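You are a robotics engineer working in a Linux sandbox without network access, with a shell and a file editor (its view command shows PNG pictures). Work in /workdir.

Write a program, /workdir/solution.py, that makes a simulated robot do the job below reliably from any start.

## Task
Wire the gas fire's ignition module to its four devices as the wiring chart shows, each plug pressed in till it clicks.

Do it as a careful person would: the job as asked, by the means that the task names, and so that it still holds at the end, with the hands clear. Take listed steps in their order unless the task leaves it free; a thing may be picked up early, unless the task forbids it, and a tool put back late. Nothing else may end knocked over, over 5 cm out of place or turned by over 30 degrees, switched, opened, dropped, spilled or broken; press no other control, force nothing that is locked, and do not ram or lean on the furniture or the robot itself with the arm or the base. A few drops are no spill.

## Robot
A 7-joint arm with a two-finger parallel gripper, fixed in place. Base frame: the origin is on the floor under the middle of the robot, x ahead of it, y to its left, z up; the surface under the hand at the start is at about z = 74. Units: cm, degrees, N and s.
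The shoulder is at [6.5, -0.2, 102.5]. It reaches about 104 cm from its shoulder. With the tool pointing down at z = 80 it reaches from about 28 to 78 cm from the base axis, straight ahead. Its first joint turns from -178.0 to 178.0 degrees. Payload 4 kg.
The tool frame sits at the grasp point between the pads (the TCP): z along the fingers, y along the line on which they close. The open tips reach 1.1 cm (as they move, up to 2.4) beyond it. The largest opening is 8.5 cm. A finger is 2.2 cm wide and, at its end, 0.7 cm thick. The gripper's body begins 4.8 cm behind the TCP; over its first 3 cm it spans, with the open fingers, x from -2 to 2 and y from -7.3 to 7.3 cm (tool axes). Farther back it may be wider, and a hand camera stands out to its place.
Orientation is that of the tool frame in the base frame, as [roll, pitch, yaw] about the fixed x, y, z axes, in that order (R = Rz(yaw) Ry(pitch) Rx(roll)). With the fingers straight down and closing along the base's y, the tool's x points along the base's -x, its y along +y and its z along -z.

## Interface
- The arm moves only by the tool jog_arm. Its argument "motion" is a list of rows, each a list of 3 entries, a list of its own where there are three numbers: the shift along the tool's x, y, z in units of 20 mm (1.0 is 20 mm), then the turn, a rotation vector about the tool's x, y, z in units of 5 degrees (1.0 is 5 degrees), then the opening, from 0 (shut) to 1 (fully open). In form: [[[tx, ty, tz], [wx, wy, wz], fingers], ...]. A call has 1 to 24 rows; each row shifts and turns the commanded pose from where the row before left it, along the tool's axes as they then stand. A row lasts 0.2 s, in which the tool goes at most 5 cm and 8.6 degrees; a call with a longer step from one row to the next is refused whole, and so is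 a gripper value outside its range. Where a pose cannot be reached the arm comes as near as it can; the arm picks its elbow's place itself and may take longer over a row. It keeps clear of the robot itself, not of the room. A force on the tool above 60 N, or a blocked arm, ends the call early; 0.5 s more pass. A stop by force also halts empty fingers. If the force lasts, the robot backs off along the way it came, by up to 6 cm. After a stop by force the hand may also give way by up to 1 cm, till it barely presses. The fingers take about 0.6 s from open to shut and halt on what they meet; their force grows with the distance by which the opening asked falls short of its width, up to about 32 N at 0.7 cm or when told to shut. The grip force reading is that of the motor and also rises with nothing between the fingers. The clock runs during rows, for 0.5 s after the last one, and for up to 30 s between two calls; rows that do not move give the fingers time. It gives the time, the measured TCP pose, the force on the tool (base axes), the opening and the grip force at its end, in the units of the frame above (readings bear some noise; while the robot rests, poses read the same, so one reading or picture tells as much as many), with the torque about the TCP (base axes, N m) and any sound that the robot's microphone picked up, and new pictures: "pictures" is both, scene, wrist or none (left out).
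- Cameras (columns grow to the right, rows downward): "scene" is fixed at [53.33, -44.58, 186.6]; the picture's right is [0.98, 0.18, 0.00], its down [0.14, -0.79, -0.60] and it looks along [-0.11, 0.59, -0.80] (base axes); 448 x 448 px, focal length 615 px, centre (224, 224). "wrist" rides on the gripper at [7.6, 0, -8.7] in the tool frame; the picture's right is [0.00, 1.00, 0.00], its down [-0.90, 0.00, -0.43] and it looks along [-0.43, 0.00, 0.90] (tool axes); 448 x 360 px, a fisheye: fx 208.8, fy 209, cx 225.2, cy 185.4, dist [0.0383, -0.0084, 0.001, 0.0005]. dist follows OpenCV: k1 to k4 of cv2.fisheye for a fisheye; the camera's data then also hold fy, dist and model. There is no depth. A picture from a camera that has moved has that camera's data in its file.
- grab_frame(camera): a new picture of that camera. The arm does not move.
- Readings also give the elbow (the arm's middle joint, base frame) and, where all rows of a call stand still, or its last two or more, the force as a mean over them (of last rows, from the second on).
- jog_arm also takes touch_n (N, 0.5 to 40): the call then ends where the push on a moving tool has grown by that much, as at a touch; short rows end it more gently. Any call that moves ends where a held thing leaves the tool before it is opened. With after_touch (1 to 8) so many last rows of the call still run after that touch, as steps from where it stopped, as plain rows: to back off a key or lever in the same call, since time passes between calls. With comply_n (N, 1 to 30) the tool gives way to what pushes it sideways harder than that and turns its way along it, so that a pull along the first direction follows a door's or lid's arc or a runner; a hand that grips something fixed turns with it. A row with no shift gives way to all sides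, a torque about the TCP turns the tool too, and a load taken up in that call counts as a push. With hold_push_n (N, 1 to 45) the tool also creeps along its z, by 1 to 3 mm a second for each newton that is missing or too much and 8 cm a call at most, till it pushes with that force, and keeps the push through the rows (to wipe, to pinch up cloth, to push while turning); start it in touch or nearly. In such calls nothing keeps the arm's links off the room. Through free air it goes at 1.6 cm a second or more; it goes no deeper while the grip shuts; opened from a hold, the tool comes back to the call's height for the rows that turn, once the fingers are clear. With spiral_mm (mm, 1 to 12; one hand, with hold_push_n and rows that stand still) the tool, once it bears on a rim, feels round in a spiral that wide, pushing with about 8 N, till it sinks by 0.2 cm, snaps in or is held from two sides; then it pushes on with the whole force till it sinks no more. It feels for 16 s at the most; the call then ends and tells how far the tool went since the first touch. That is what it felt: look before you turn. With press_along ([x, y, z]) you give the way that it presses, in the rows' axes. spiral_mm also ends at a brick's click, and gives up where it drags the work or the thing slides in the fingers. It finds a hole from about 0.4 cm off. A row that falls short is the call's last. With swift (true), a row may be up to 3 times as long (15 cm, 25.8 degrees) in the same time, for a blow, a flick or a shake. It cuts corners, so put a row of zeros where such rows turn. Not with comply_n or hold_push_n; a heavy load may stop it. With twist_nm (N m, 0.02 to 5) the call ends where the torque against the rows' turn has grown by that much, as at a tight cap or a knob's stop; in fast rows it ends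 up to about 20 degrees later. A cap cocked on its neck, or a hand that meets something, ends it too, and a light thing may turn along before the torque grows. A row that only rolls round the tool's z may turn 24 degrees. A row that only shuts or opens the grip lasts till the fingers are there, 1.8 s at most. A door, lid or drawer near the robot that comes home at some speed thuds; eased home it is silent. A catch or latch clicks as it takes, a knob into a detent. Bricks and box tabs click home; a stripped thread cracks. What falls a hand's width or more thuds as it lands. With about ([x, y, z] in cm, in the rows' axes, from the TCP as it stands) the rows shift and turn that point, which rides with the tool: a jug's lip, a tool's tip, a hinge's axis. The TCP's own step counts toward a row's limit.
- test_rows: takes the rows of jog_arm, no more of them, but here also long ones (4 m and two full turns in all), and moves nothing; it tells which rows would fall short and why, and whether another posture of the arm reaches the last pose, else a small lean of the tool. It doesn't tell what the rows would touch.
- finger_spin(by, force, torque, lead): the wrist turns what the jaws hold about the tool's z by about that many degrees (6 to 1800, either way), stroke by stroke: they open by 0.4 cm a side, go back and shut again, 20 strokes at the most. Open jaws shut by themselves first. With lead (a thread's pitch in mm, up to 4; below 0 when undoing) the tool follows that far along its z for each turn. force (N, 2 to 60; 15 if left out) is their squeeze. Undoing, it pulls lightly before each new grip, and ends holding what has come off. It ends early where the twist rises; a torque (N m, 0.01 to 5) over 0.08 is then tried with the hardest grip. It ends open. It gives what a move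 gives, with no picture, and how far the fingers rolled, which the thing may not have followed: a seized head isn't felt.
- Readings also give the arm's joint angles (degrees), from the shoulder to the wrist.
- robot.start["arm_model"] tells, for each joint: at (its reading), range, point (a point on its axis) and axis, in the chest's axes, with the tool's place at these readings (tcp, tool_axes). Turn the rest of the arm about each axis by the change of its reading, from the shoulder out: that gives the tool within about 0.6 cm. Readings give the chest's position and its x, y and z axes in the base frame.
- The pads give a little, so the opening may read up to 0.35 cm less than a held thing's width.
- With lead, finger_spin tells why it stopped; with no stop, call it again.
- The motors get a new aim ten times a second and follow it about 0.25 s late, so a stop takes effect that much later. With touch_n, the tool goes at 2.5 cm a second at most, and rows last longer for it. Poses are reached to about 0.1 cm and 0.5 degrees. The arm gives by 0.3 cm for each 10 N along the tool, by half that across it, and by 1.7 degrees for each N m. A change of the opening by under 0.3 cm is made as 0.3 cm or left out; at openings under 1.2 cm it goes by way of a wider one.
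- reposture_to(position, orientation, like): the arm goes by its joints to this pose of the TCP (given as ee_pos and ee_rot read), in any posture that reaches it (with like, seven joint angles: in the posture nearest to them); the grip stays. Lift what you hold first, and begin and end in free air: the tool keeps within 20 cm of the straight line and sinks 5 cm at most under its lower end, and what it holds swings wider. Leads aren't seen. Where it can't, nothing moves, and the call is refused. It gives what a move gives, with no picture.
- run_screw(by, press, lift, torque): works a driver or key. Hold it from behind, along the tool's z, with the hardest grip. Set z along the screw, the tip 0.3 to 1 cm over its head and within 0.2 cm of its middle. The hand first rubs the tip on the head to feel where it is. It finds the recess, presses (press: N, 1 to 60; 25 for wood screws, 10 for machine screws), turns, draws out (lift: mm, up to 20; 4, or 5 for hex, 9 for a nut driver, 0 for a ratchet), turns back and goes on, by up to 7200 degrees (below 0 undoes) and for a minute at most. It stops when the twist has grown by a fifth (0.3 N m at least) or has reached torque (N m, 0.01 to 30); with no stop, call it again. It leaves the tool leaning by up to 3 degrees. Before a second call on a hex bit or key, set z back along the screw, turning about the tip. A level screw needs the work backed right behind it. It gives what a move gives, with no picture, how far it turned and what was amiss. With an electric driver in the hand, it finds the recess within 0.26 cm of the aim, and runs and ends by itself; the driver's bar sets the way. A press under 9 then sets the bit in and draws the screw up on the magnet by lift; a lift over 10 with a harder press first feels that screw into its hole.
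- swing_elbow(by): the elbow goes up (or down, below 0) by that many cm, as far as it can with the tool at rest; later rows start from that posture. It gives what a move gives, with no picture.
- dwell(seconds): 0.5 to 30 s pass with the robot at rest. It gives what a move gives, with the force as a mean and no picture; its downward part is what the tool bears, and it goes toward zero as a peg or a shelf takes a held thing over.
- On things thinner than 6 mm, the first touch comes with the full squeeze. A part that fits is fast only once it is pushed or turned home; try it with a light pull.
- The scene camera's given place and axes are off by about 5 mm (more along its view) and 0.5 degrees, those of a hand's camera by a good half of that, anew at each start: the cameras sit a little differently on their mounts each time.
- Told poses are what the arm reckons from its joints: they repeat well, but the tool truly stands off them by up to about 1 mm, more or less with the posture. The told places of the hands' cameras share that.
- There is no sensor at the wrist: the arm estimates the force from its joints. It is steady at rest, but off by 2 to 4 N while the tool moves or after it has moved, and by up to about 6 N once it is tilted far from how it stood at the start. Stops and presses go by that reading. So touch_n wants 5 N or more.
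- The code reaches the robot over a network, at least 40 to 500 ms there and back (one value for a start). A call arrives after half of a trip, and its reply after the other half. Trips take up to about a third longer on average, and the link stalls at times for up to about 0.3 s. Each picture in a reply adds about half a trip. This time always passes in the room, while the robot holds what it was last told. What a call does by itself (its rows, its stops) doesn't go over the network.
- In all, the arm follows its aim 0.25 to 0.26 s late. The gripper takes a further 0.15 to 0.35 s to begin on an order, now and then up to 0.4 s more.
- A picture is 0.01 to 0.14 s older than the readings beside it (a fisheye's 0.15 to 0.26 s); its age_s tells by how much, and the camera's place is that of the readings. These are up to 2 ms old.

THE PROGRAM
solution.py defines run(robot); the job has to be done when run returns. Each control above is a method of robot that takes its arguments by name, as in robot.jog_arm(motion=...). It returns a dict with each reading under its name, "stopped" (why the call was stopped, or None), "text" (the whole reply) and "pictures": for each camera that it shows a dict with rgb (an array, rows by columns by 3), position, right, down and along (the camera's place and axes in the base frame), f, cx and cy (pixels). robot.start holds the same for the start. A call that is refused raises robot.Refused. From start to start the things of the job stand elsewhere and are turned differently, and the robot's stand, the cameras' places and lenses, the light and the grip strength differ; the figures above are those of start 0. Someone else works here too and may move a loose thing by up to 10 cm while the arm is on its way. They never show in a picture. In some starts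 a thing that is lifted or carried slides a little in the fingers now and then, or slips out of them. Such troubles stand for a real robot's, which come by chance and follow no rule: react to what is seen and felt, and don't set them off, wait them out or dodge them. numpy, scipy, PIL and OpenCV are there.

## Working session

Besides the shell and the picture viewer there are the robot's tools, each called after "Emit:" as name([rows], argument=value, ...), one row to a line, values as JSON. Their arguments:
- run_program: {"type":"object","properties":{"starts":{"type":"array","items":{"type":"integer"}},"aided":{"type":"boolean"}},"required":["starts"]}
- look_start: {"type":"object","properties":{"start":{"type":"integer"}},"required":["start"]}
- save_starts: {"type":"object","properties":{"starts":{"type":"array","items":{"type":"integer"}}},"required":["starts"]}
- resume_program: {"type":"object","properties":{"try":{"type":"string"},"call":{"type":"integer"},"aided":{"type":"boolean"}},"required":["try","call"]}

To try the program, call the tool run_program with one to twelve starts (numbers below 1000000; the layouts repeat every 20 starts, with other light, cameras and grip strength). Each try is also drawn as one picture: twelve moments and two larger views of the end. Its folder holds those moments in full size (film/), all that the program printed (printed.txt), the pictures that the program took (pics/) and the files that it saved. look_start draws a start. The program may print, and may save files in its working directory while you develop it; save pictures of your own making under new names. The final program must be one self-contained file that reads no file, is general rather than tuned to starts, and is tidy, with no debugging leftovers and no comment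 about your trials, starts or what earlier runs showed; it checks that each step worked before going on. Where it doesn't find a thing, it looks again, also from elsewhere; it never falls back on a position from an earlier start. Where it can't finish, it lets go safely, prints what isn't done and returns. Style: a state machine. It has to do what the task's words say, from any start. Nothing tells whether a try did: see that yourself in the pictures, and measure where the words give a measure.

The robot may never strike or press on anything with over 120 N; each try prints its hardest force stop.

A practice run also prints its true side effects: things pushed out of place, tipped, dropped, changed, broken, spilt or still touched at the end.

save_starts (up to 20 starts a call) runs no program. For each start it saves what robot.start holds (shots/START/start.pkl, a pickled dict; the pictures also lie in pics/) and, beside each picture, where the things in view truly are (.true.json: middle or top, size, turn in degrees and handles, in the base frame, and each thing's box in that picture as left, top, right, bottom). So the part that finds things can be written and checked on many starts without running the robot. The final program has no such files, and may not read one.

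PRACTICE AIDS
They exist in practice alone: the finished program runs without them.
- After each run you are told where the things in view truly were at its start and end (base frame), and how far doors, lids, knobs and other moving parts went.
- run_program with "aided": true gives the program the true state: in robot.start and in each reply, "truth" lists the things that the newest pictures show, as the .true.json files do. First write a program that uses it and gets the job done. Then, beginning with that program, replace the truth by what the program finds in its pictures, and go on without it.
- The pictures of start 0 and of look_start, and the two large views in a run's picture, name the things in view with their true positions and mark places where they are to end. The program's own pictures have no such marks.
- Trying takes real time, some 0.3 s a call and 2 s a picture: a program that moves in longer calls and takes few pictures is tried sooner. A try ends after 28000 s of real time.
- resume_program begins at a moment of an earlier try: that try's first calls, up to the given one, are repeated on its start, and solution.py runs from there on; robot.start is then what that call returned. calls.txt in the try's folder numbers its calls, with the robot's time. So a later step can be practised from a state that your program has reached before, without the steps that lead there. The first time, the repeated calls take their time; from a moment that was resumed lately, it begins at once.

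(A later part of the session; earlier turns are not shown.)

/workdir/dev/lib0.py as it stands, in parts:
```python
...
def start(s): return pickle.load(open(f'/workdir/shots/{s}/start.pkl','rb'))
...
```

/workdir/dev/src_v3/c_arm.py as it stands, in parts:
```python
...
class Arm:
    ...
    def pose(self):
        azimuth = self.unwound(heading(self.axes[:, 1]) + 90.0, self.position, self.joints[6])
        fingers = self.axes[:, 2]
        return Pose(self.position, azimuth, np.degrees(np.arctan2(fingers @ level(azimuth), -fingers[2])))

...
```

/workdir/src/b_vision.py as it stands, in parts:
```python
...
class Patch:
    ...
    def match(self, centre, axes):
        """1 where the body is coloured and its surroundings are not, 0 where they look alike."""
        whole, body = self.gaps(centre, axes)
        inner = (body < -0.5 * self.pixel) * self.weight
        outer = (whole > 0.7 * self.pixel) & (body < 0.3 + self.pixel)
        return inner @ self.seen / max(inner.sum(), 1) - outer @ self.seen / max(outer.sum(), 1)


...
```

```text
start 11: the program ran to its end; ended at 743 s after 330 calls; force stops 0; side effects: none; picture: runs/017_start11/film.png
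truly, at the start (base frame, cm): red lead middle [46.9, 48.4, 74.4]; red plug middle [37.4, 41.2, 74.6], turned -26.0 degrees; red plug middle [47.8, 37.1, 74.6], turned -26.0 degrees; blue lead middle [47.1, 50.1, 74.3]; blue plug middle [36.0, 46.9, 74.6], turned -50.0 degrees; blue plug middle [43.6, 39.2, 74.6], turned -39.0 degrees; yellow lead middle [39.7, 69.4, 74.3]; yellow plug middle [31.0, 64.7, 74.6], turned -31.0 degrees; yellow plug middle [40.4, 59.1, 74.6], turned -31.0 degrees; green lead middle [62.3, 39.6, 74.3]; green plug middle [54.4, 31.1, 74.6], turned -15.0 degrees; green plug middle [65.0, 28.4, 74.6], turned -15.0 degrees
truly, at the end (base frame, cm): red lead middle [25.2, 35.6, 80.8]; red plug middle [28.3, 30.1, 79.0], turned -119.0 degrees; red plug middle [23.2, 35.2, 79.0], turned -102.0 degrees; blue lead middle [26.2, 37.5, 81.7]; blue plug middle [16.8, 41.6, 79.0], turned -105.0 degrees; blue plug middle [31.3, 27.2, 79.0], turned 152.0 degrees; yellow lead middle [44.8, 19.0, 83.3]; yellow plug middle [34.2, 24.2, 79.0], turned 146.0 degrees; yellow plug middle [48.7, 9.7, 79.1], turned 14.0 degrees; green lead middle [36.3, 16.5, 86.8]; green plug middle [37.2, 21.2, 79.0], turned 64.0 degrees; green plug middle [42.3, 16.1, 79.0], turned -6.0 degrees
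t 1.0
    check_grip #222: w 1.27 reserve 0.97 face [ 1.5  -1.36  0.05] true off [-0.06  0.05  0.07] tilt 90 
    carry [([16.0, 6.0, 4.0], -74), ([6.0, 6.0, 6.0], -73), ([0.0, 2.0, 5.0], -73)] room/slack/drag [ 1.36 41.25  0.  ] maxF 3
    aim #227: w 1.27 reserve 1.01 face [ 1.49 -1.35  0.02] true off [0.01 0.05 0.  ] tilt 1 lean -73
    SWEPT 227 245
    press: -0.50/1 0.39/2s 0.39/6 0.49/11 0.69/14 0.96/16! 0.97/22
[survey] #255
    t=574 filled [0, 1, 2, 3, 5, 6] loops {'r': '10/-2..6', 'b': '10/-0..8', 'g': '17/-9..1'} h []
  SOCKET 7 try 1 y [29.16 18.2   0.63] az-166 dip0 m0.94 | err [ 0.17 -0.03  0.03] ang 1 tilt 90 cost 5.8
    pick tilt 0 open 3.0 cost 0.0 az -166; seat [ 16. -12.] az -120 straight -119 cost 2.3
    check_grip #273: w 1.31 reserve 1.01 face [ 1.5  -1.37  0.04] true off [-0.1  -0.06  0.07] tilt 90 
    carry [([12.0, -15.0, 9.0], -120), ([2.0, -16.0, 6.0], -122), ([-0.0, -22.0, 5.0], -122)] room/slack/drag [ 1.4 24.3  0. ] maxF 3
    aim #278: w 1.31 reserve 0.97 face [ 1.5  -1.36  0.11] true off [ 0.08  0.16 -0.06] tilt 1 lean -122
    press: -0.50/1 0.26/3s 0.26/7 0.38/11 0.46/14 0.84/15! 0.92/19 0.92/25
[survey] #290
    y [ -0.08 -22.78   4.98] az65 dip2 m0.71 | err [ 0.04 -0.31 -0.11] ang 90 tilt 2
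    t=672 filled [0, 1, 2, 3, 5, 6, 7] loops {'r': '10/-2..6', 'b': '9/-0..8', 'y': '9/-0..13', 'g': '18/-9..1'} h [('y', 0.1, 2)]
  SOCKET 4 try 1 y [13.16  0.8   0.63] az72 dip-0 m0.85 | err [ 0.1  -0.16  0.03] ang 0 tilt 90 cost 7.3
    pick tilt 0 open 3.0 cost 0.0 az 72; seat [17.5 -6. ] az 60 straight 90 cost 6.7
    check_grip #307: w 1.31 reserve 0.60 face [ 1.5  -1.4   0.07] true off [0.07 0.06 0.07] tilt 90 
    carry [([16.0, -5.0, 4.0], 50), ([6.0, -6.0, 6.0], 11), ([0.0, -2.0, 5.0], 11)] room/slack/drag [ 0.98 26.15  0.  ] maxF 2
    aim #312: w 1.31 reserve 0.55 face [ 1.5  -1.37  0.07] true off [0.08 0.09 0.01] tilt 1 lean 11
    press: -0.48/-1 0.35/0s 0.35/5 0.47/10 0.83/9! 0.90/13 0.89/20
[survey] #323
    t=743 filled [0, 1, 2, 3, 4, 5, 6, 7] loops {'r': '10/-2..6', 'b': '10/-0..8', 'y': '11/-0..7', 'g': '18/-10..0'} h [('y', 0.1, 1)]
All eight plugs have clicked home.
END red plug [0.03 6.32 5.  ] 0
END red plug [ 0.01 13.53  5.  ] 1
END blue plug [-0.01 22.58  5.  ] 0
END blue plug [0.11 2.15 5.  ] 0
END yellow plug [ 0.05 -2.03  5.  ] 0
END yellow plug [  0.11 -22.53   5.1 ] 1
END green plug [ 0.07 -6.27  5.  ] 0
END green plug [  0.09 -13.48   5.  ] 0
RESULT filled 8 tries [1, 1, 1, 1, 1, 1, 1, 1] real 1036

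start 12: the program ran to its end; ended at 846 s after 355 calls; force stops 0; side effects: none; picture: runs/017_start12/film.png
truly, at the start (base frame, cm): red lead middle [62.7, -17.8, 74.3]; red plug middle [53.0, -10.7, 74.6], turned -92.0 degrees; red plug middle [52.7, -21.7, 74.6], turned -92.0 degrees; blue lead middle [54.8, -10.0, 74.3]; blue plug middle [44.3, -5.1, 74.6], turned -87.0 degrees; blue plug middle [45.0, -16.1, 74.6], turned -87.0 degrees; yellow lead middle [54.1, 24.5, 74.3]; yellow plug middle [43.3, 28.5, 74.6], turned -82.0 degrees; yellow plug middle [44.8, 17.6, 74.6], turned -82.0 degrees; green lead middle [48.9, -47.5, 74.3]; green plug middle [44.2, -37.0, 74.6], turned -128.0 degrees; green plug middle [37.5, -45.7, 74.6], turned -128.0 degrees
truly, at the end (base frame, cm): red lead middle [30.2, 0.4, 79.8]; red plug middle [31.3, -3.7, 79.0], turned -166.0 degrees; red plug middle [31.3, 3.5, 79.0], turned -180.0 degrees; blue lead middle [30.6, 3.9, 81.8]; blue plug middle [31.3, -7.9, 79.0], turned -160.0 degrees; blue plug middle [31.3, 12.5, 79.0], turned -153.0 degrees; yellow lead middle [31.6, -20.8, 81.5]; yellow plug middle [31.3, -32.5, 79.0], turned -22.0 degrees; yellow plug middle [31.4, -12.1, 79.1], turned 93.0 degrees; green lead middle [27.8, -17.0, 84.3]; green plug middle [31.3, -16.3, 79.0], turned 64.0 degrees; green plug middle [31.3, -23.5, 79.0], turned -64.0 degrees
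    check_grip #244: w 1.32 reserve 0.41 face [ 1.5  -1.35  0.02] true off [-0.01  0.01  0.07] tilt 90 
    carry [([16.0, 5.0, 4.0], -74), ([6.0, 6.0, 6.0], -70), ([0.0, 2.0, 5.0], -70)] room/slack/drag [ 0.8  24.14  0.13] maxF 1
    aim #249: w 1.32 reserve 0.36 face [ 1.51 -1.33  0.01] true off [ 0.04 -0.01  0.06] tilt 1 lean -70
    SWEPT 249 267
    press: -0.52/-0 0.42/-3s 0.41/5 0.54/11 0.83/12! 0.97/16 0.97/25
[survey] #277
    t=659 filled [0, 1, 2, 3, 5, 6] loops {'r': '10/-5..2', 'b': '11/-5..2', 'g': '13/-10..0'} h []
  SOCKET 7 try 1 y [12.01 38.56  0.63] az-172 dip0 m0.90 | err [0.11 0.01 0.03] ang 0 tilt 90 cost 9.4
    pick tilt 0 open 3.0 cost 1.0 az 188; seat [ 23.5 -30. ] az -30 straight -123 cost 6.4
    check_grip #296: w 1.32 reserve 0.91 face [ 1.5  -1.37  0.  ] true off [0.09 0.04 0.07] tilt 90 
    carry [([21.0, -31.0, 4.0], -46), ([2.0, -29.0, 6.0], -112), ([0.0, -22.0, 5.0], -112)] room/slack/drag [ 1.29 22.22  0.  ] maxF 1
    aim #301: w 1.32 reserve 0.79 face [ 1.5  -1.32  0.01] true off [ 0.08  0.04 -0.09] tilt 1 lean -112
    press: -0.51/-0 0.36/1s 0.36/7 0.44/10 0.72/11 0.90/13! 0.89/20
[survey] #312
    y [ -0.03 -22.69   5.13] az-118 dip60 m0.66 | err [-0.06 -0.22  0.13] ang 30 tilt 0
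    t=774 filled [0, 1, 2, 3, 5, 6, 7] loops {'r': '13/-1..3', 'b': '11/-5..2', 'y': '12/0..13', 'g': '13/-10..0'} h []
  SOCKET 4 try 1 y [14.44 -1.75  0.63] az60 dip-0 m0.83 | err [ 0.05 -0.11  0.03] ang 0 tilt 90 cost 7.0
    pick tilt 0 open 3.0 cost 0.0 az 60; seat [17.5 -6. ] az 60 straight 90 cost 6.4
    check_grip #330: w 1.32 reserve 0.85 face [ 1.5  -1.34 -0.03] true off [ 0.03 -0.01  0.07] tilt 89 
    carry [([15.0, -4.0, 4.0], 49), ([-0.0, -2.0, 6.0], 5), ([-0.0, -2.0, 5.0], 5)] room/slack/drag [ 1.18 22.82  0.  ] maxF 1
    aim #336: w 1.27 reserve 0.94 face [ 1.5  -1.4  -0.11] true off [-0.07 -0.09 -0.02] tilt 1 lean 5
    press: -0.50/1 0.39/-1s 0.38/5 0.43/12 0.55/17 0.83/19 0.99/21! 1.01/28
[survey] #348
    t=846 filled [0, 1, 2, 3, 4, 5, 6, 7] loops {'r': '11/-5..1', 'b': '11/-5..2', 'y': '11/-2..2', 'g': '12/-10..0'} h [('y', 0.1, 3)]
All eight plugs have clicked home.
END red plug [-0.03  6.33  5.  ] 1
END red plug [-0.04 13.53  5.  ] 0
END blue plug [-0.02  2.13  5.  ] 0
END blue plug [-0.06 22.53  5.  ] 0
END yellow plug [  0.03 -22.47   5.  ] 0
END yellow plug [ 0.09 -2.07  5.1 ] 3
END green plug [ 0.   -6.27  5.  ] 0
END green plug [  0.02 -13.47   5.  ] 0
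RESULT filled 8 tries [1, 1, 1, 1, 1, 1, 1, 1] real 1239

start 14: the program ran to its end; ended at 730 s after 313 calls; force stops 0; side effects: none; picture: runs/017_start14/film.png
truly, at the start (base frame, cm): red lead middle [72.3, 29.7, 74.3]; red plug middle [60.8, 31.0, 74.6], turned -68.0 degrees; red plug middle [64.9, 20.8, 74.6], turned -68.0 degrees; blue lead middle [61.5, 46.1, 74.3]; blue plug middle [50.9, 42.3, 74.6], turned -37.0 degrees; blue plug middle [59.7, 35.6, 74.6], turned -37.0 degrees; yellow lead middle [41.9, 61.2, 74.3]; yellow plug middle [34.0, 52.7, 74.6], turned -15.0 degrees; yellow plug middle [44.7, 49.9, 74.6], turned -15.0 degrees; green lead middle [85.0, 25.8, 74.3]; green plug middle [76.2, 18.4, 74.6], turned -22.0 degrees; green plug middle [86.4, 14.3, 74.6], turned -22.0 degrees
truly, at the end (base frame, cm): red lead middle [43.2, 28.1, 79.4]; red plug middle [37.3, 28.1, 79.0], turned -116.0 degrees; red plug middle [42.4, 23.1, 79.0], turned 122.0 degrees; blue lead middle [36.1, 29.9, 80.6]; blue plug middle [45.4, 20.1, 79.0], turned -154.0 degrees; blue plug middle [31.1, 34.4, 79.3], turned -106.0 degrees; yellow lead middle [57.6, 11.7, 82.1]; yellow plug middle [48.3, 17.1, 79.0], turned 52.0 degrees; yellow plug middle [62.8, 2.7, 79.0], turned 18.0 degrees; green lead middle [57.8, 10.3, 81.9]; green plug middle [56.4, 9.0, 79.1], turned -19.0 degrees; green plug middle [51.3, 14.1, 79.0], turned -13.0 degrees
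([16.0, 10.0, 4.0], -82), ([6.0, 6.0, 9.0], -108), ([0.0, 2.0, 5.0], -108)] room/slack/drag [ 1.38 46.18  0.  ] maxF 9
    aim #224: w 1.32 reserve 1.06 face [ 1.5  -1.28 -0.12] true off [ 0.03 -0.13  0.04] tilt 0 lean -108
    press: -0.50/-2 0.33/2 0.45/9 0.57/12 0.94/10! 0.95/15 0.95/20
[survey] #236
    MISSED blue plug [ 0.01 22.31  5.3 ] -106.0 4
    t=558 filled [0, 1, 2, 3, 5, 6] loops {'r': '10/-0..9', 'b': '9/-0..2', 'g': '9/-1..6'} h [('b', 0.3, 4), ('g', 0.1, 1)]
  SOCKET 7 try 1 y [20.66 23.76  0.63] az-150 dip0 m0.91 | err [-0.01  0.11  0.03] ang 0 tilt 90 cost 5.2
    pick tilt 0 open 3.0 cost 0.0 az -150; seat [ 14.5 -26. ] az -105 straight -115 cost 3.7
    check_grip #255: w 1.32 reserve 0.98 face [ 1.5  -1.35 -0.04] true off [ 0.04 -0.03  0.07] tilt 90 
    carry [([12.0, -29.0, 4.0], -108), ([2.0, -29.0, 6.0], -117), ([-0.0, -22.0, 5.0], -117)] room/slack/drag [ 1.36 14.24  0.  ] maxF 3
    aim #260: w 1.32 reserve 0.95 face [ 1.5  -1.3  -0.01] true off [ 0.06  0.02 -0.01] tilt 1 lean -117
    press: -0.57/0 -0.49/0 0.29/6 0.39/8 0.61/10 0.88/12! 0.88/16 0.88/21
[survey] #272
    MISSED blue plug [ 0.01 22.31  5.3 ] -106.0 4
    t=658 filled [0, 1, 2, 3, 5, 6, 7] loops {'r': '9/-1..9', 'b': '9/-0..2', 'y': '10/0..14', 'g': '9/-1..6'} h [('b', 0.3, 4), ('g', 0.1, 1)]
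  SOCKET 4 try 1 y [14.18 -2.24  0.63] az80 dip-0 m0.80 | err [ 0.07 -0.07  0.03] ang 5 tilt 90 cost 7.1
    pick tilt 0 open 3.0 cost 0.0 az 80; seat [17.5 -6. ] az 60 straight 90 cost 6.4
    check_grip #289: w 1.28 reserve 1.14 face [ 1.5  -1.4   0.04] true off [ 0.04 -0.05  0.07] tilt 90 
    carry [([16.0, -4.0, 4.0], 50), ([6.0, -6.0, 6.0], 7), ([-0.0, -2.0, 5.0], 7)] room/slack/drag [ 1.23 11.58  0.  ] maxF 4
    aim #294: w 1.28 reserve 1.16 face [ 1.5  -1.45  0.01] true off [0.06 0.04 0.01] tilt 6 lean 7
    press: -0.54/-1 0.36/-1s 0.37/4 0.46/9 0.51/12 0.78/13 0.96/14! 0.99/20
[survey] #306
    MISSED blue plug [ 0.01 22.31  5.3 ] -106.0 4
    t=730 filled [0, 1, 2, 3, 4, 5, 6, 7] loops {'r': '10/-0..10', 'b': '9/-3..2', 'y': '11/-1..7', 'g': '10/-1..6'} h [('b', 0.3, 4), ('g', 0.1, 1)]
All eight plugs have clicked home.
END red plug [-0.05 13.47  5.  ] 1
END red plug [0.03 6.33 5.  ] 0
END blue plug [0.03 2.09 5.  ] 2
END blue plug [ 0.01 22.31  5.3 ] 4
END yellow plug [-0.03 -2.08  5.  ] 1
END yellow plug [  0.06 -22.52   5.  ] 0
END green plug [ -0.02 -13.54   5.1 ] 1
END green plug [-0.03 -6.33  5.  ] 1
RESULT filled 8 tries [1, 1, 1, 1, 1, 1, 1, 1] real 1036
```

```bash
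cd /workdir; cat > dev/odd.py <<'E'
import sys,glob,re
for f in sorted(glob.glob(f'/workdir/runs/{sys.argv[1]}_*/printed.txt'),key=lambda f:int(re.search(r'start(\d+)',f).group(1))):
    print('==',f.split('/')[-2]); sock=''; lasth=''
    for l in open(f):
        l=l.rstrip()
        m=re.match(r'  SOCKET (\d) try (\d)',l)
        if m: sock=m.group(1)+'/'+m.group(2)
        if re.match(r'\[survey\]|  board|    pick|    check_grip|    aim|    carry|    press:|END|  SOCKET|    [rbyg] \[|All eight',l):
            m=re.search(r'maxF (\d+)',l)
            if m and int(m.group(1))>7: print('  ',sock,l.strip()[-60:])
            if l.startswith('    press:') and l.count('/')>13: print('  ',sock,'long press',l.count('/'))
            if l.startswith('END') and not re.search(r' 5\.[01 ] *\] [0-4]$',l): print('  ',l)
            continue
        if l.startswith('    t='): continue
        l=re.sub(r'; the commanded pose.*','',l).replace('the force on the tool changed by as much as was asked','touch').replace('out of reach, approached as far as the arm can','OOR').replace(' (1 is at the shoulder)','')
        if l.strip()!=lasth or 'MISSED' not in l: print('  ',sock,l.strip()[:int(sys.argv[2]) if len(sys.argv)>2 else 190])
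        if 'MISSED' in l: lasth=l.strip()
E
python3 dev/odd.py 017
```

```text
== 017_start0
   0/1 SWEPT 186 204
   3/1 #230 jog_ t=575 p=[36.63 35.21 79.68] F=[-2.3 -3.2 -2. ] w=1.27 J=[ 29  46 -11  93 -16  52 -55] stopped in row 5: touch
   3/1 set_down: stopped in row 5: touch
   3/1 [recover] #230
   3/1 #235 jog_ t=585 p=[36.39 35.03 84.71] F=[ 1.2  0.9 -1. ] w=2.59 J=[ 29  41 -11  92 -17  58 -56] stopped in row 3: touch
   3/2 SWEPT 261 279
   END red plug [ 0.03 13.45  5.2 ] 1
   4/1 RESULT filled 8 tries [1, 1, 1, 1, 1, 2, 1, 1] real 1321
== 017_start2
   1/1 aim: the plug has slid in the jaws
   2/1 SWEPT 155 173
   4/1 RESULT filled 8 tries [1, 1, 1, 1, 1, 1, 1, 1] real 1140
== 017_start3
   6/1 FLATTEN 0.81 2.45/-4 3.22/-3 3.21/-3 3.19/0 2.91/3 2.82/6 2.81/11 2.78/16 2.22/12 2.25/-1 2.25/-1
   6/1 long press 35
   0/1 SWEPT 216 234
   3/1 #285 jog_ t=593 p=[ 36.39 -28.99  90.4 ] F=[-2.4 -2.4 -6. ] w=2.16 J=[-54  50 -16  68   5  97 -11] stopped in row 1: touch
   4/1 RESULT filled 8 tries [1, 1, 1, 1, 1, 1, 1, 1] real 1157
== 017_start5
   6/1 long press 20
   0/1 MISSED blue plug [-4.36  4.71  1.5 ] -39.0 56
   0/1 #237 jog_ t=550 p=[34.58  8.57 88.08] F=[-3.6  5.2 -3.2] w=0.24 J=[ 17  14   1 127   0  40 -56] stopped in row 2: touch
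   0/1 FETCH 3 [ 3.73 18.4  12.36] tilt 0.0 to [array([ 3.73, 18.4 , 16.  ]), array([21.67, 23.67, 16.  ]), array([18.21, 22.41,  5.35])] cost 14.6 w 0.24
   0/1 fetch: stopped in row 2: touch
   0/1 [recover] #237
   0/1 #238 jog_ t=555 p=[34.63  8.53 79.9 ] F=[-2.7  3.7  4.9] w=0.24 J=[ 17  26   1 133  -1  21 -55] stopped in row 10: touch
   3/2 FLATTEN 1.07 2.39/2 3.50/2 3.51/2 3.40/7 3.19/10 2.91/9 2.84/14 2.83/20 2.46/18 2.48/2 2.48/2
   3/2 #278 jog_ t=650 p=[31.56 -9.46 82.05] F=[1.3 3.9 2.9] w=1.27 J=[-176  -83  -84  113  -58  118   46] OOR: row 2 (row 2: joint 1, 6 at its end; short by 0.6 cm and 0.0 degrees)
   3/2 #282 jog_ t=654 p=[32.06 -9.65 82.1 ] F=[0.5 2.3 1.2] w=1.27 J=[-175  -82  -85  112  -58  117   44] OOR: row 1 (row 1: joint 1, 6 at its end; short by 0.3 cm and 0.0 degrees)
   3/2 #287 jog_ t=660 p=[31.59 -9.5  82.01] F=[-0.3  2.9  0.6] w=1.27 J=[-175  -76  -90  113  -57  110   41] OOR: row 2 (row 2: joint 1 at its end; short by 0.8 cm and 0.0 degrees)
   3/2 #291 jog_ t=665 p=[32.02 -9.56 81.99] F=[-1.3  3.2  0.4] w=1.27 J=[-175  -77  -90  112  -57  111   40] OOR: row 1 (row 1: joint 1 at its end; short by 0.6 cm and 0.0 degrees)
   3/2 SWEPT 274 292
   3/2 #304 jog_ t=681 p=[31.94 -9.54 80.94] F=[-0.1  0.9  2.9] w=2.21 J=[-175  -84  -85  112  -60  117   44] OOR: row 1 (row 1: joint 1, 6 at its end; short by 0.8 cm and 1.0 degrees)
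   3/2 #309 jog_ t=694 p=[ 46.09 -26.98  97.87] F=[-1.7  2.1  2. ] w=8.52 J=[-176  -52  -91   83  -53   93   79] OOR: row 5 (row 5: joint 1 at its end; short by 4.1 cm and 0.0 degrees)
   4/1 RESULT filled 8 tries [1, 1, 1, 1, 1, 2, 1, 1] real 1309
== 017_start6
   1/1 #133 test: would fall short: row 6 (row 6: joint 7 at its end; short by 1.1 cm and 21.0 degrees; another posture of the arm reac
   1/1 #134 test: would fall short: row 3, 4, 5, 6, 7 (row 3: joint 7 at its end; short by 0.5 cm and 8.0 degrees; another posture of t
   1/1 #135 test: would fall short: row 3, 4, 5, 6, 7 (row 3: joint 7 at its end; short by 0.6 cm and 22.0 degrees; another posture of
   1/1 #136 test: would fall short: row 3, 4, 5, 6, 7 (row 3: joint 7 at its end; short by 4.1 cm and 28.0 degrees; another posture of
   2/1 FLATTEN 0.73 2.41/-2 3.09/-2 3.21/-1 3.21/5 3.19/11 3.14/16 3.02/21 2.89/24 2.72/27 2.54/30 2.59/1 2.59/1
   2/1 FLATTEN 0.73 2.49/-1 3.19/-2 3.28/0 3.27/7 3.27/11 3.20/16 3.03/19 2.54/16 2.28/16 2.33/-1 2.32/-2
   2/1 FLATTEN 0.73 2.32/-2 3.22/-2 3.21/-3 3.20/4 3.18/9 3.08/14 2.71/14 2.48/13 2.52/-1 2.52/-2
   0/1 SWEPT 223 241
   0/1 #272 jog_ t=638 p=[36.69  4.44 79.89] F=[0.  0.7 1.7] w=3.00 J=[-12  30 -26 130  30  26 -74] stopped in row 7: touch
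   0/1 FETCH 3 [ 5.36 19.45  5.94] tilt 0.0 to [array([ 5.36, 19.45, 16.  ]), array([16.42, 19.6 , 16.  ]), array([12.8 , 20.24,  5.35])] cost 17.4 w 2.97
   0/1 FETCH 3 [12.28 20.76  4.66] tilt 0.0 to [array([12.28, 20.76, 16.  ]), array([16.42, 19.6 , 16.  ]), array([12.8 , 20.24,  5.35])] cost 13.3 w 3.03
   3/3 #315 jog_ t=794 p=[49.79 -0.25 77.  ] F=[-2.2  1.5 -0.6] w=1.29 J=[-62  64 -54 119  33  14  58] stopped in row 4: touch
   3/3 FLATTEN 0.82 2.40/0 3.27/-1 3.27/-0 3.17/4 3.11/10 3.08/15 3.02/21 2.96/25 2.88/30 2.93/1 3.11/3
   3/3 check_grip: the plug is not in the jaws
   3/3 [recover] #329
   3/3 FETCH 3 [13.   16.75  6.17] tilt 0.0 to [array([13.  , 16.75, 16.  ]), array([16.42, 19.6 , 16.  ]), array([12.8 , 20.24,  5.35])] cost 3.3 w 2.97
   4/1 Not done: the blue plug is not in the module REMOTE socket.
   END blue plug [16.77 13.88  1.1 ] 72
   4/1 RESULT filled 7 tries [1, 1, 1, 1, 1, 4, 1, 1] real 1494
== 017_start7
   1/1 SWEPT 109 127
   0/1 #222 jog_ t=493 p=[ 42.11 -18.38  97.93] F=[ 1.8 -1.3  3.4] w=3.64 J=[  16   72  124  100  117 -118 -176] OOR: row 14 (row 14: joint 6, 7 at its end; short by 0.8 cm and 5.0 degrees)
   0/1 #223 jog_ t=495 p=[ 42.46 -18.76  84.47] F=[ 0.5 -0.6  2.4] w=3.64 J=[  14   90  119  112  101 -117 -175] OOR: row 5 (row 5: joint 6, 7 at its end; short by 3.4 cm and 1.0 degrees)
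   0/1 #224 jog_ t=496 p=[ 42.35 -18.75  83.43] F=[ 0.1 -0.6  3. ] w=3.64 J=[  14   91  118  112  100 -117 -175] OOR: row 1 (row 1: joint 6, 7 at its end; short by 2.4 cm and 2.0 degrees)
   3/1 approach: a pose is out of reach
   3/1 [recover] #224
   3/1 #226 jog_ t=500 p=[ 42.18 -18.68  92.03] F=[1.5 0.  1.6] w=3.64 J=[  14   80  123  106  110 -118 -175] OOR: row 1 (row 1: joint 6, 7 at its end; short by 0.4 cm and 1.0 degrees)
   3/1 #227 jog_ t=502 p=[ 42.09 -18.76  90.01] F=[-0.7 -1.   1.7] w=3.64 J=[  14   83  122  108  108 -118 -176] OOR: row 2 (row 2: joint 6, 7 at its end; short by 0.1 cm and 6.0 degrees)
   3/1 #229 jog_ t=504 p=[ 41.96 -18.7   91.78] F=[-0.2 -0.4  2.7] w=3.64 J=[  15   81  123  107  110 -118 -175] OOR: row 2 (row 2: joint 6, 7 at its end; short by 0.9 cm and 0.0 degrees)
   3/1 #239 jog_ t=529 p=[ 42.05 -18.39  97.9 ] F=[ 1.4 -0.6  2.6] w=3.60 J=[  16   72  124  101  117 -117 -175] OOR: row 14 (row 14: joint 6, 7 at its end; short by 0.8 cm and 5.0 degrees)
   3/1 #240 jog_ t=530 p=[ 42.39 -18.63  85.65] F=[ 0.7 -1.   2.6] w=3.60 J=[  14   89  120  111  103 -118 -175] OOR: row 4 (row 4: joint 6, 7 at its end; short by 1.1 cm and 1.0 degrees)
   3/1 #241 jog_ t=531 p=[ 42.27 -18.75  84.46] F=[ 0.1 -2.   3. ] w=3.60 J=[  15   90  119  112  102 -117 -175] OOR: row 1 (row 1: joint 6, 7 at its end; short by 1.2 cm and 1.0 degrees)
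   3/2 approach: a pose is out of reach
   3/2 [recover] #241
   3/2 #243 jog_ t=536 p=[ 42.09 -18.75  92.03] F=[0.9 0.4 2.5] w=3.60 J=[  14   80  123  106  110 -118 -175] OOR: row 1 (row 1: joint 6, 7 at its end; short by 0.4 cm and 1.0 degrees)
   3/2 #244 jog_ t=537 p=[ 41.98 -18.84  90.02] F=[-0.2 -1.3  3.2] w=3.60 J=[  14   83  122  108  108 -117 -175] OOR: row 2 (row 2: joint 6, 7 at its end; short by 0.1 cm and 6.0 degrees)
   3/2 #246 jog_ t=539 p=[ 41.77 -18.84  93.55] F=[2.3 0.2 1.6] w=3.60 J=[  14   78  123  106  112 -118 -175] OOR: row 3 (row 3: joint 6, 7 at its end; short by 1.8 cm and 0.0 degrees)
   3/2 #256 jog_ t=565 p=[ 42.09 -18.33  98.02] F=[ 1.  -0.3  2. ] w=3.57 J=[  16   72  123  100  117 -118 -175] OOR: row 14 (row 14: joint 6, 7 at its end; short by 0.8 cm and 5.0 degrees)
   3/2 #257 jog_ t=567 p=[ 42.44 -18.81  85.6 ] F=[ 0.8 -0.6  2.6] w=3.57 J=[  14   89  120  111  102 -118 -175] OOR: row 4 (row 4: joint 6, 7 at its end; short by 1.2 cm and 1.0 degrees)
   3/2 #258 jog_ t=568 p=[ 42.4  -18.84  84.53] F=[ 1.7 -1.3  1.5] w=3.57 J=[  14   90  119  112  101 -117 -175] OOR: row 1 (row 1: joint 6, 7 at its end; short by 1.2 cm and 1.0 degrees)
   3/3 approach: a pose is out of reach
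   3/3 [recover] #258
   3/3 #260 jog_ t=572 p=[ 42.16 -18.91  91.99] F=[ 1.  -0.4  2. ] w=3.57 J=[  14   80  122  106  110 -118 -175] OOR: row 1 (row 1: joint 6, 7 at its end; short by 0.4 cm and 1.0 degrees)
   3/3 #261 jog_ t=574 p=[ 42.04 -18.94  89.95] F=[ 0.4 -0.3  3.7] w=3.57 J=[  14   83  122  108  108 -117 -175] OOR: row 2 (row 2: joint 6, 7 at its end; short by 0.1 cm and 6.0 degrees)
   3/3 #263 jog_ t=576 p=[ 41.91 -18.99  92.64] F=[0.7 0.  2. ] w=3.57 J=[  14   80  123  106  111 -118 -175] OOR: row 3 (row 3: joint 6, 7 at its end; short by 2.7 cm and 0.0 degrees)
   3/3 #274 jog_ t=617 p=[43.29 -8.63 76.36] F=[ 1.3 -1.2  4.3] w=3.03 J=[ 30  57  69 120 112 -58 -18] stopped in row 7: touch
   3/3 FETCH 3 [12.04 11.45  2.6 ] tilt 0.0 to [array([12.04, 11.45, 16.  ]), array([16.24, 22.76, 16.  ]), array([12.57, 22.76,  5.35])] cost 4.2 w 2.96
   7/1 #302 jog_ t=720 p=[ 39.22 -47.35  83.41] F=[ 0.1 -1.7  1.5] w=1.29 J=[ -29   83  102   66   92 -112 -175] OOR: row 8 (row 8: joint 7 at its end; short by 1.1 cm and 5.0 degrees)
   7/1 #303 jog_ t=721 p=[ 39.18 -47.27  83.41] F=[ 1.8 -1.3  2. ] w=1.29 J=[ -29   81   99   66   95 -110 -175] OOR: row 1 (row 1: joint 7 at its end; short by 1.5 cm and 6.0 degrees)
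   7/1 #304 jog_ t=722 p=[ 39.17 -47.27  83.41] F=[ 1.8 -1.2  1.9] w=1.29 J=[ -29   81   99   66   95 -110 -175] OOR: row 1 (row 1: joint 7 at its end; short by 1.4 cm and 6.0 degrees)
   7/1 carry: a pose is out of reach
   7/1 [recover] #304
   7/1 lean_back: the plug will not sit well in the jaws
   7/1 [recover] #307
   4/1 FLATTEN 0.69 2.36/-0 3.11/-1 3.18/-1 3.16/5 3.12/11 3.02/15 2.88/17 2.63/18 2.62/24 2.22/21 2.25/1 2.25/1
   4/1 Not done: the blue plug is not in the module REMOTE socket.
   END blue plug [14.73 22.02  0.6 ] 90
   4/1 RESULT filled 7 tries [1, 1, 1, 1, 1, 4, 2, 1] real 1274
== 017_start8
   1/1 SWEPT 109 127
   0/1 press: the pin finds no hole
   0/1 long press 44
   0/1 long press 15
   0/1 press: a pose is out of reach
   0/1 [recover] #273
   0/1 lean_back: the plug will not sit well in the jaws
   0/1 [recover] #277
   0/2 SWEPT 302 320
   0/2 FETCH 3 [ 6.54 18.86  6.68] tilt 0.0 to [array([ 6.54, 18.86, 16.  ]), array([17.28, 21.97, 16.  ]), array([13.61, 21.97,  5.35])] cost 14.4 w 3.01
   3/2 SWEPT 379 389
   7/1 long press 24
   4/1 RESULT filled 8 tries [1, 1, 1, 1, 2, 2, 1, 1] real 1649
== 017_start9
   1/1 #104 jog_ t=249 p=[44.06 43.26 76.93] F=[-0.5 -0.3  1.5] w=1.32 J=[ 37  55 -22  77  23  52  85] stopped in row 4: touch
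   1/1 FLATTEN 0.72 2.48/0 2.89/-1 3.16/-1 3.16/-1 3.02/3 2.98/7 2.97/12 2.92/14 2.38/12 2.44/2 2.38/3
   1/1 #137 jog_ t=289 p=[48.35 41.21 76.27] F=[ 5.86 -2.82 23.54] w=1.08 J=[ 14  90 -46  29  -1  97 120] stopped in row 3: the held thing left the tool
   1/1 FLATTEN 0.72 2.36/1 3.19/-1 3.21/0 3.14/4 3.12/8 3.08/12 3.02/16 2.92/18 2.91/21 2.90/26 2.77/29 2.27/24 2.25/0 2.25/-1
   1/1 FLATTEN 0.97 2.24/-1 3.32/-1 3.37/-1 3.28/4 3.13/6 2.95/9 2.95/13 2.86/17 2.76/20 2.24/16 2.26/2 2.26/1
   1/1 FLATTEN 0.97
   1/1 regrip: the plug will not sit well in the jaws
   1/1 [recover] #151
   4/1 RESULT filled 8 tries [1, 1, 2, 1, 1, 1, 1, 1] real 1143
== 017_start10
   0/1 long press 20
   4/1 long press 18
   4/1 RESULT filled 8 tries [1, 1, 1, 1, 1, 1, 1, 1] real 1198
== 017_start11
   1/1 SWEPT 96 114
   3/1 SWEPT 227 245
   4/1 RESULT filled 8 tries [1, 1, 1, 1, 1, 1, 1, 1] real 1036
== 017_start12
   0/1 press: no click
   0/1 #198 jog_ t=486 p=[ 50.86 -10.49  77.09] F=[ 0.5 -0.7  1.3] w=1.27 J=[  38   70   40   87   14   60 -127] stopped in row 3: touch
   3/1 SWEPT 249 267
   4/1 RESULT filled 8 tries [1, 1, 1, 1, 1, 1, 1, 1] real 1239
== 017_start14
   0/1 SWEPT 169 187
   3/1 2.0, 5.0], -108)] room/slack/drag [ 1.38 46.18  0.  ] maxF 9
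   3/1 MISSED blue plug [ 0.01 22.31  5.3 ] -106.0 4
   END blue plug [ 0.01 22.31  5.3 ] 4
   4/1 RESULT filled 8 tries [1, 1, 1, 1, 1, 1, 1, 1] real 1036
```

```bash
cd /workdir && wc -l src/*.py && cat build.sh && cat src/a_head.py src/c_arm.py
```

```text
  134 src/a_head.py
  435 src/b_vision.py
  121 src/c_arm.py
  334 src/d_plan.py
  392 src/e_job.py
 1416 total
#!/bin/bash
cd /workdir; cat src/*.py > solution.py
if [ "$1" != final ]; then cat dev/debug.py >> solution.py; echo "VERBOSE=${1:-0}" >> solution.py; [ -n "$2" ] && cat $2 >> solution.py; fi
python3 -c "import solution"
"""Wire the gas fire's ignition module to its four devices.

The plugs lie flat and the sockets face up. Each plug is taken from above and set on a
clear spot of the table, where the loosened jaws lean back round it. With that slanted grip
the hand stands the plug upright and presses it into its socket till it clicks.

Units: cm, degrees, N. The board frame has u across the row of sockets, away from the
robot, v along it, to the left, and h up from the table.
"""
from collections import namedtuple

import cv2
import numpy as np
from scipy.optimize import least_squares
from scipy.spatial import cKDTree
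from scipy.spatial.transform import Rotation

UP = np.array([0.0, 0.0, 1.0])
TABLE_Z = 74.0

# The board: its sockets from left to right, and its parts as boxes (u, v, h from and to).
SOCKET_NAMES = ("remote receiver", "battery holder", "module BATTERY", "module REMOTE",
                "module PILOT", "module VALVE", "gas valve", "pilot burner")
SOCKET_V = np.array([22.5, 13.5, 6.3, 2.1, -2.1, -6.3, -13.5, -22.5])
SOCKET_H = 3.5
BOARD_PARTS = np.array([
    [[-2.7, -30.2, 0], [7.6, 30.2, 0.3]],        # base plate
    [[-1.8, 18.0, 0], [5.3, 26.8, SOCKET_H]],    # remote receiver
    [[-1.8, 10.2, 0], [6.5, 16.8, SOCKET_H]],    # battery holder
    [[-1.8, -8.8, 0], [6.2, 8.8, SOCKET_H]],     # ignition module
    [[-1.8, -16.8, 0], [6.5, -10.2, SOCKET_H]],  # gas valve
    [[-1.8, -26.5, 0], [6.2, -18.5, SOCKET_H]],  # pilot burner
    [[3.6, 24.6, 0], [4.8, 25.8, 7.5]],          # aerial
    [[3.4, 10.8, 0], [6.5, 16.2, 4.8]],          # cells
    [[3.3, -15.1, 0], [6.5, -11.9, 5.8]],        # valve knob
    [[6.0, -15.0, 0], [7.8, -12.0, 3.0]],        # gas inlet
    [[3.5, -25.3, 0], [5.6, -19.7, 7.2]],        # pilot jet and electrodes
])
TABLE_EDGE_U = -6.0
CHART_U, CHART_LEAN = 33.0, 0.3

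# The chart's rows from the top, as (module socket, device socket), and their leads.
CHART_ROWS = ((2, 1), (3, 0), (4, 7), (5, 6))
COLOURS = ("red", "blue", "yellow", "green")
# The short runs come first, as the long ones arch over their sockets.
SOCKET_ORDER = (6, 5, 1, 2, 0, 3, 7, 4)

# A plug, along its axis from the middle of its body, and the slack of its lead.
BODY_HALF = np.array([1.45, 0.63, 0.63])
PIN_TIP, FACE_FRONT, SLEEVE_END = 2.5, 1.5, -2.5
FACE_LENGTH = 2.84
TETHER = 22.0
LEAD_LENGTH = 33

# The hand in the tool frame: the pads' ends, and balls (x, y, z, radius) round the rest.
FULL_OPENING = 8.5
PAD_TIP, PAD_HALF, FINGER_THICK = 2.4, 1.1, 1.3
HAND = np.array([[x, side * y, z, r] for x, y, z, r in (
    (0, 1.6, -0.5, 1.2), (0, 2.4, -2.5, 1.5), (0, 3.9, -4.6, 1.5), (0, 5.3, -6.5, 1.4),
    (0, 1.6, -5.5, 2.0), (0, 2.5, -8.5, 2.0), (5.8, 3.0, -15.3, 2.3),
    (-4.1, 0, -9.7, 1.8), (8.1, 0, -10.0, 1.9), (5.8, 0, -15.3, 2.3), (0, 0, -12.5, 4.0),
    (0, 0, -17, 3.8), (0, 0, -22, 3.8), (0, 0, -27, 4.5), (0, 0, -31, 5.5))
    for side in ((1, -1) if y else (1,))])
# With the fingertips and a held plug:
LOADED_HAND = np.vstack([HAND, [(0, 1.0, 1.4, 1.1), (0, -1.0, 1.4, 1.1), (0.9, 0, 2.2, 0.9), (2.0, 0, 3.8, 0.5)]])
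UPPER_ARM, FOREARM, HAND_LENGTH = 42.1, 31.4, 31.0
GRIP_TILT = 57.0
CAGE = 1.48
TRAVEL_H = 24.0
# Places of the hand for pictures, as (u, v, h, turn, tilt).
MEASURING_VIEWS = ((2, 10, 15, -75, 10), (2, -2, 15, -80, -10), (0, -14, 14, 0, 0), (3, 12, 14, 0, -15),
                   (2, 2, 15, 80, -10), (2, -12, 15, 75, 10))
# The far row comes first, so that a lead which hangs on the hand slides off over the table.
SURVEY_VIEWS = ((15, 21, TRAVEL_H, 0, 0), (14, 0, TRAVEL_H, 0, 0), (15, -21, TRAVEL_H, 0, 0),
                (-1, -11, TRAVEL_H, 0, 0), (-1, 11, TRAVEL_H, 0, 0))
FURTHER_VIEWS = ((12, 38, TRAVEL_H, 0, 0), (-3, 24, TRAVEL_H, 0, -15), (-3, 0, TRAVEL_H, 0, -15),
                 (-3, -24, TRAVEL_H, 0, -15), (12, -38, TRAVEL_H, 0, 0))
SNAG_N = 12.0
# Where the pin feels for its hole: offsets along the hand's lean and across it.
FEELING_PATTERN = ((0, 0), (0.3, 0), (-0.3, 0), (0, 0.3), (0, -0.3), (0.6, 0), (-0.6, 0))


class Setback(Exception):
    """A step did not go as planned."""


def unit(vector):
    return vector / np.linalg.norm(vector, axis=-1, keepdims=True)


def wrap(angle):
    return (angle + 180.0) % 360.0 - 180.0


def heading(vector):
    return np.degrees(np.arctan2(vector[..., 1], vector[..., 0]))


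def level(azimuth):
    a = np.radians(azimuth)
    return np.stack([np.cos(a), np.sin(a), np.zeros_like(a)], -1)


def tool_axes(azimuth, tilt):
    """Tool axes as columns: the camera's side faces azimuth, the fingers lean that way by tilt."""
    azimuth, tilt = np.broadcast_arrays(np.asarray(azimuth, float), np.asarray(tilt, float))
    ahead, t = level(azimuth), np.radians(tilt)[..., None]
    x = ahead * np.cos(t) + UP * np.sin(t)
    z = ahead * np.sin(t) - UP * np.cos(t)
    return np.stack([x, np.cross(z, x), z], -1)


class Pose(namedtuple("Pose", "p azimuth tilt")):
    """A place of the TCP with the jaws closing level; the fields may hold many poses."""

    @property
    def axes(self):
        return tool_axes(self.azimuth, self.tilt)

    def shifted(self, by):
        return self._replace(p=self.p + by)

    def towards(self, other, share):
        return Pose(*(a + (b - a) * share for a, b in zip(self, other)))

    def point(self, local):
        return self.p + self.axes @ np.asarray(local, float)

    @staticmethod
    def placing(local, at, azimuth, tilt):
        """The pose that brings a point of the tool frame to a place."""
        return Pose(at - tool_axes(azimuth, tilt) @ np.asarray(local, float), azimuth, tilt)


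# ---------------------------------------------------------------- the arm

class Arm:
    """Moves the tool through poses and keeps the latest readings."""

    def __init__(self, robot):
        self.robot = robot
        model = robot.start["arm_model"]
        self.shoulder = np.array([*model["point"][0][:2], model["point"][1][2]]) + robot.start["chest position"]
        self.opening = FULL_OPENING
        self.heard = ""
        self._read(robot.start)
        self.aim = self.position, self.axes

    def _read(self, reply):
        self.reply = reply
        self.position = np.array(reply["ee_pos"], float)
        self.axes = Rotation.from_euler("xyz", reply["ee_rot"], degrees=True).as_matrix()
        self.width = reply["gripper_width"]
        self.force = np.array(reply.get("mean force", reply["contact_force"]), float)
        self.joints = np.array(reply["joint angles"], float)
        self.heard += " ".join(line for line in reply["text"].splitlines() if line.startswith("heard"))

    def bearing(self, place):
        return heading(place - self.shoulder)

    def unwound(self, azimuth, place, near=0.0):
        """That azimuth, give or take whole turns, with the last joint nearest to an angle."""
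        middle = self.bearing(place) + near
        return middle + wrap(azimuth - middle)

    @property
    def pose(self):
        azimuth = self.unwound(heading(self.axes[:, 1]) + 90.0, self.position, self.joints[6])
        fingers = self.axes[:, 2]
        return Pose(self.position, azimuth, np.degrees(np.arctan2(fingers @ level(azimuth), -fingers[2])))

    def slack(self, pose):
        """Degrees that the elbow and the wrist have left before their ends, the elbow near its top."""
        fingers = pose.axes[..., 2]
        wrist = pose.p - HAND_LENGTH * fingers - self.shoulder
        span = np.linalg.norm(wrist, axis=-1, keepdims=True)
        bend = np.degrees(np.arccos(np.clip(
            (span[..., 0] ** 2 - UPPER_ARM ** 2 - FOREARM ** 2) / (2 * UPPER_ARM * FOREARM), -1, 1)))
        line = wrist / span
        up = unit(UP - line * line[..., 2:])
        ahead = (UPPER_ARM ** 2 - FOREARM ** 2 + span ** 2) / (2 * span)
        out = np.sqrt(np.maximum(UPPER_ARM ** 2 - ahead ** 2, 0))
        forearms = [unit(wrist - ahead * line - out * (up * np.cos(a) + np.cross(line, up) * np.sin(a)))
                    for a in (-0.5, 0.0, 0.5)]
        flex = np.degrees(np.arccos(np.clip(np.max([(f * fingers).sum(-1) for f in forearms], axis=0), -1, 1)))
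        return np.minimum(np.minimum(145.0 - bend, bend - 12.0), 117.0 - flex)

    def _rows(self, poses, start, step, turn):
        (p, axes), last, rows = start, self.pose._replace(p=start[0]), []
        for pose in poses:
            swing = np.hypot(pose.azimuth - last.azimuth, pose.tilt - last.tilt)
            count = max(1, int(np.ceil(max(np.linalg.norm(pose.p - last.p) / step, swing / turn))))
            for k in range(1, count + 1):
                via = last.towards(pose, k / count)
                spin = np.degrees(Rotation.from_matrix(axes.T @ via.axes).as_rotvec())
                rows.append([(axes.T @ (via.p - p) / 2).tolist(), (spin / 5).tolist(),
                             self.opening / FULL_OPENING])
                p, axes = via.p, via.axes
            last = pose
        return rows, (p, axes)

    def move(self, *poses, step=3.5, rest=0, picture="none", pressing=False, **options):
        """Goes through the poses and tells why it stopped early, if it did.

        It starts from where the tool is or, when pressing, from where it was last told to be."""
        rows, self.aim = self._rows(poses, self.aim if pressing else (self.position, self.axes), step, 7.0)
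        rows += [[[0, 0, 0], [0, 0, 0], self.opening / FULL_OPENING]] * (rest if picture == "none" else max(rest, 2))
        size = int(np.ceil(len(rows) / np.ceil(len(rows) / 24)))
        for k in range(0, len(rows), size):
            self._read(self.robot.jog_arm(motion=rows[k:k + size], **options,
                                          pictures=picture if k + size >= len(rows) else "none"))
            if self.reply["stopped"]:
                self.aim = self.position, self.axes
                return self.reply["stopped"]
        return None

    def miss(self, pose):
        turn = np.degrees(Rotation.from_matrix(self.axes.T @ pose.axes).magnitude())
        return max(np.linalg.norm(self.position - pose.p), turn / 8)

    def go(self, *poses, within=0.6, **options):
        """Like move, but the last pose has to be reached."""
        for attempt in range(3):
            stopped = self.move(*(poses if attempt == 0 else poses[-1:]), **options)
            if stopped:
                raise Setback(stopped)
            if self.miss(poses[-1]) < within:
                return
        if self.miss(poses[-1]) > 0.6:
            raise Setback("a pose is out of reach")

    def settle(self, pose, within):
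        if self.miss(pose) > within:
            self.go(pose, within=within)

    def grip(self, opening, picture="none"):
        self.opening = float(np.clip(opening, 0, FULL_OPENING))
        return self.move(rest=3, pressing=True, picture=picture)

    def can_reach(self, *poses):
        rows, _ = self._rows(poses, (self.position, self.axes), 60.0, 60.0)
        return len(rows) <= 24 and "row" not in str(self.robot.test_rows(motion=rows).get("would fall short", ""))

    def straighten(self):
        """Brings the elbow back to its top; the tool has to point down, in free air."""
        if abs(self.joints[2]) < 35 and abs(self.joints[4]) < 60 and self.joints[5] > 0:
            return
        bearing = float(self.bearing(self.position))
        like = [bearing, 20.0, 0.0, 90.0, 0.0, 70.0, float(wrap(self.pose.azimuth - bearing))]
        try:
            self._read(self.robot.reposture_to(position=self.reply["ee_pos"],
                                               orientation=self.reply["ee_rot"], like=like))
        except self.robot.Refused:
            return
        self.aim = self.position, self.axes
```

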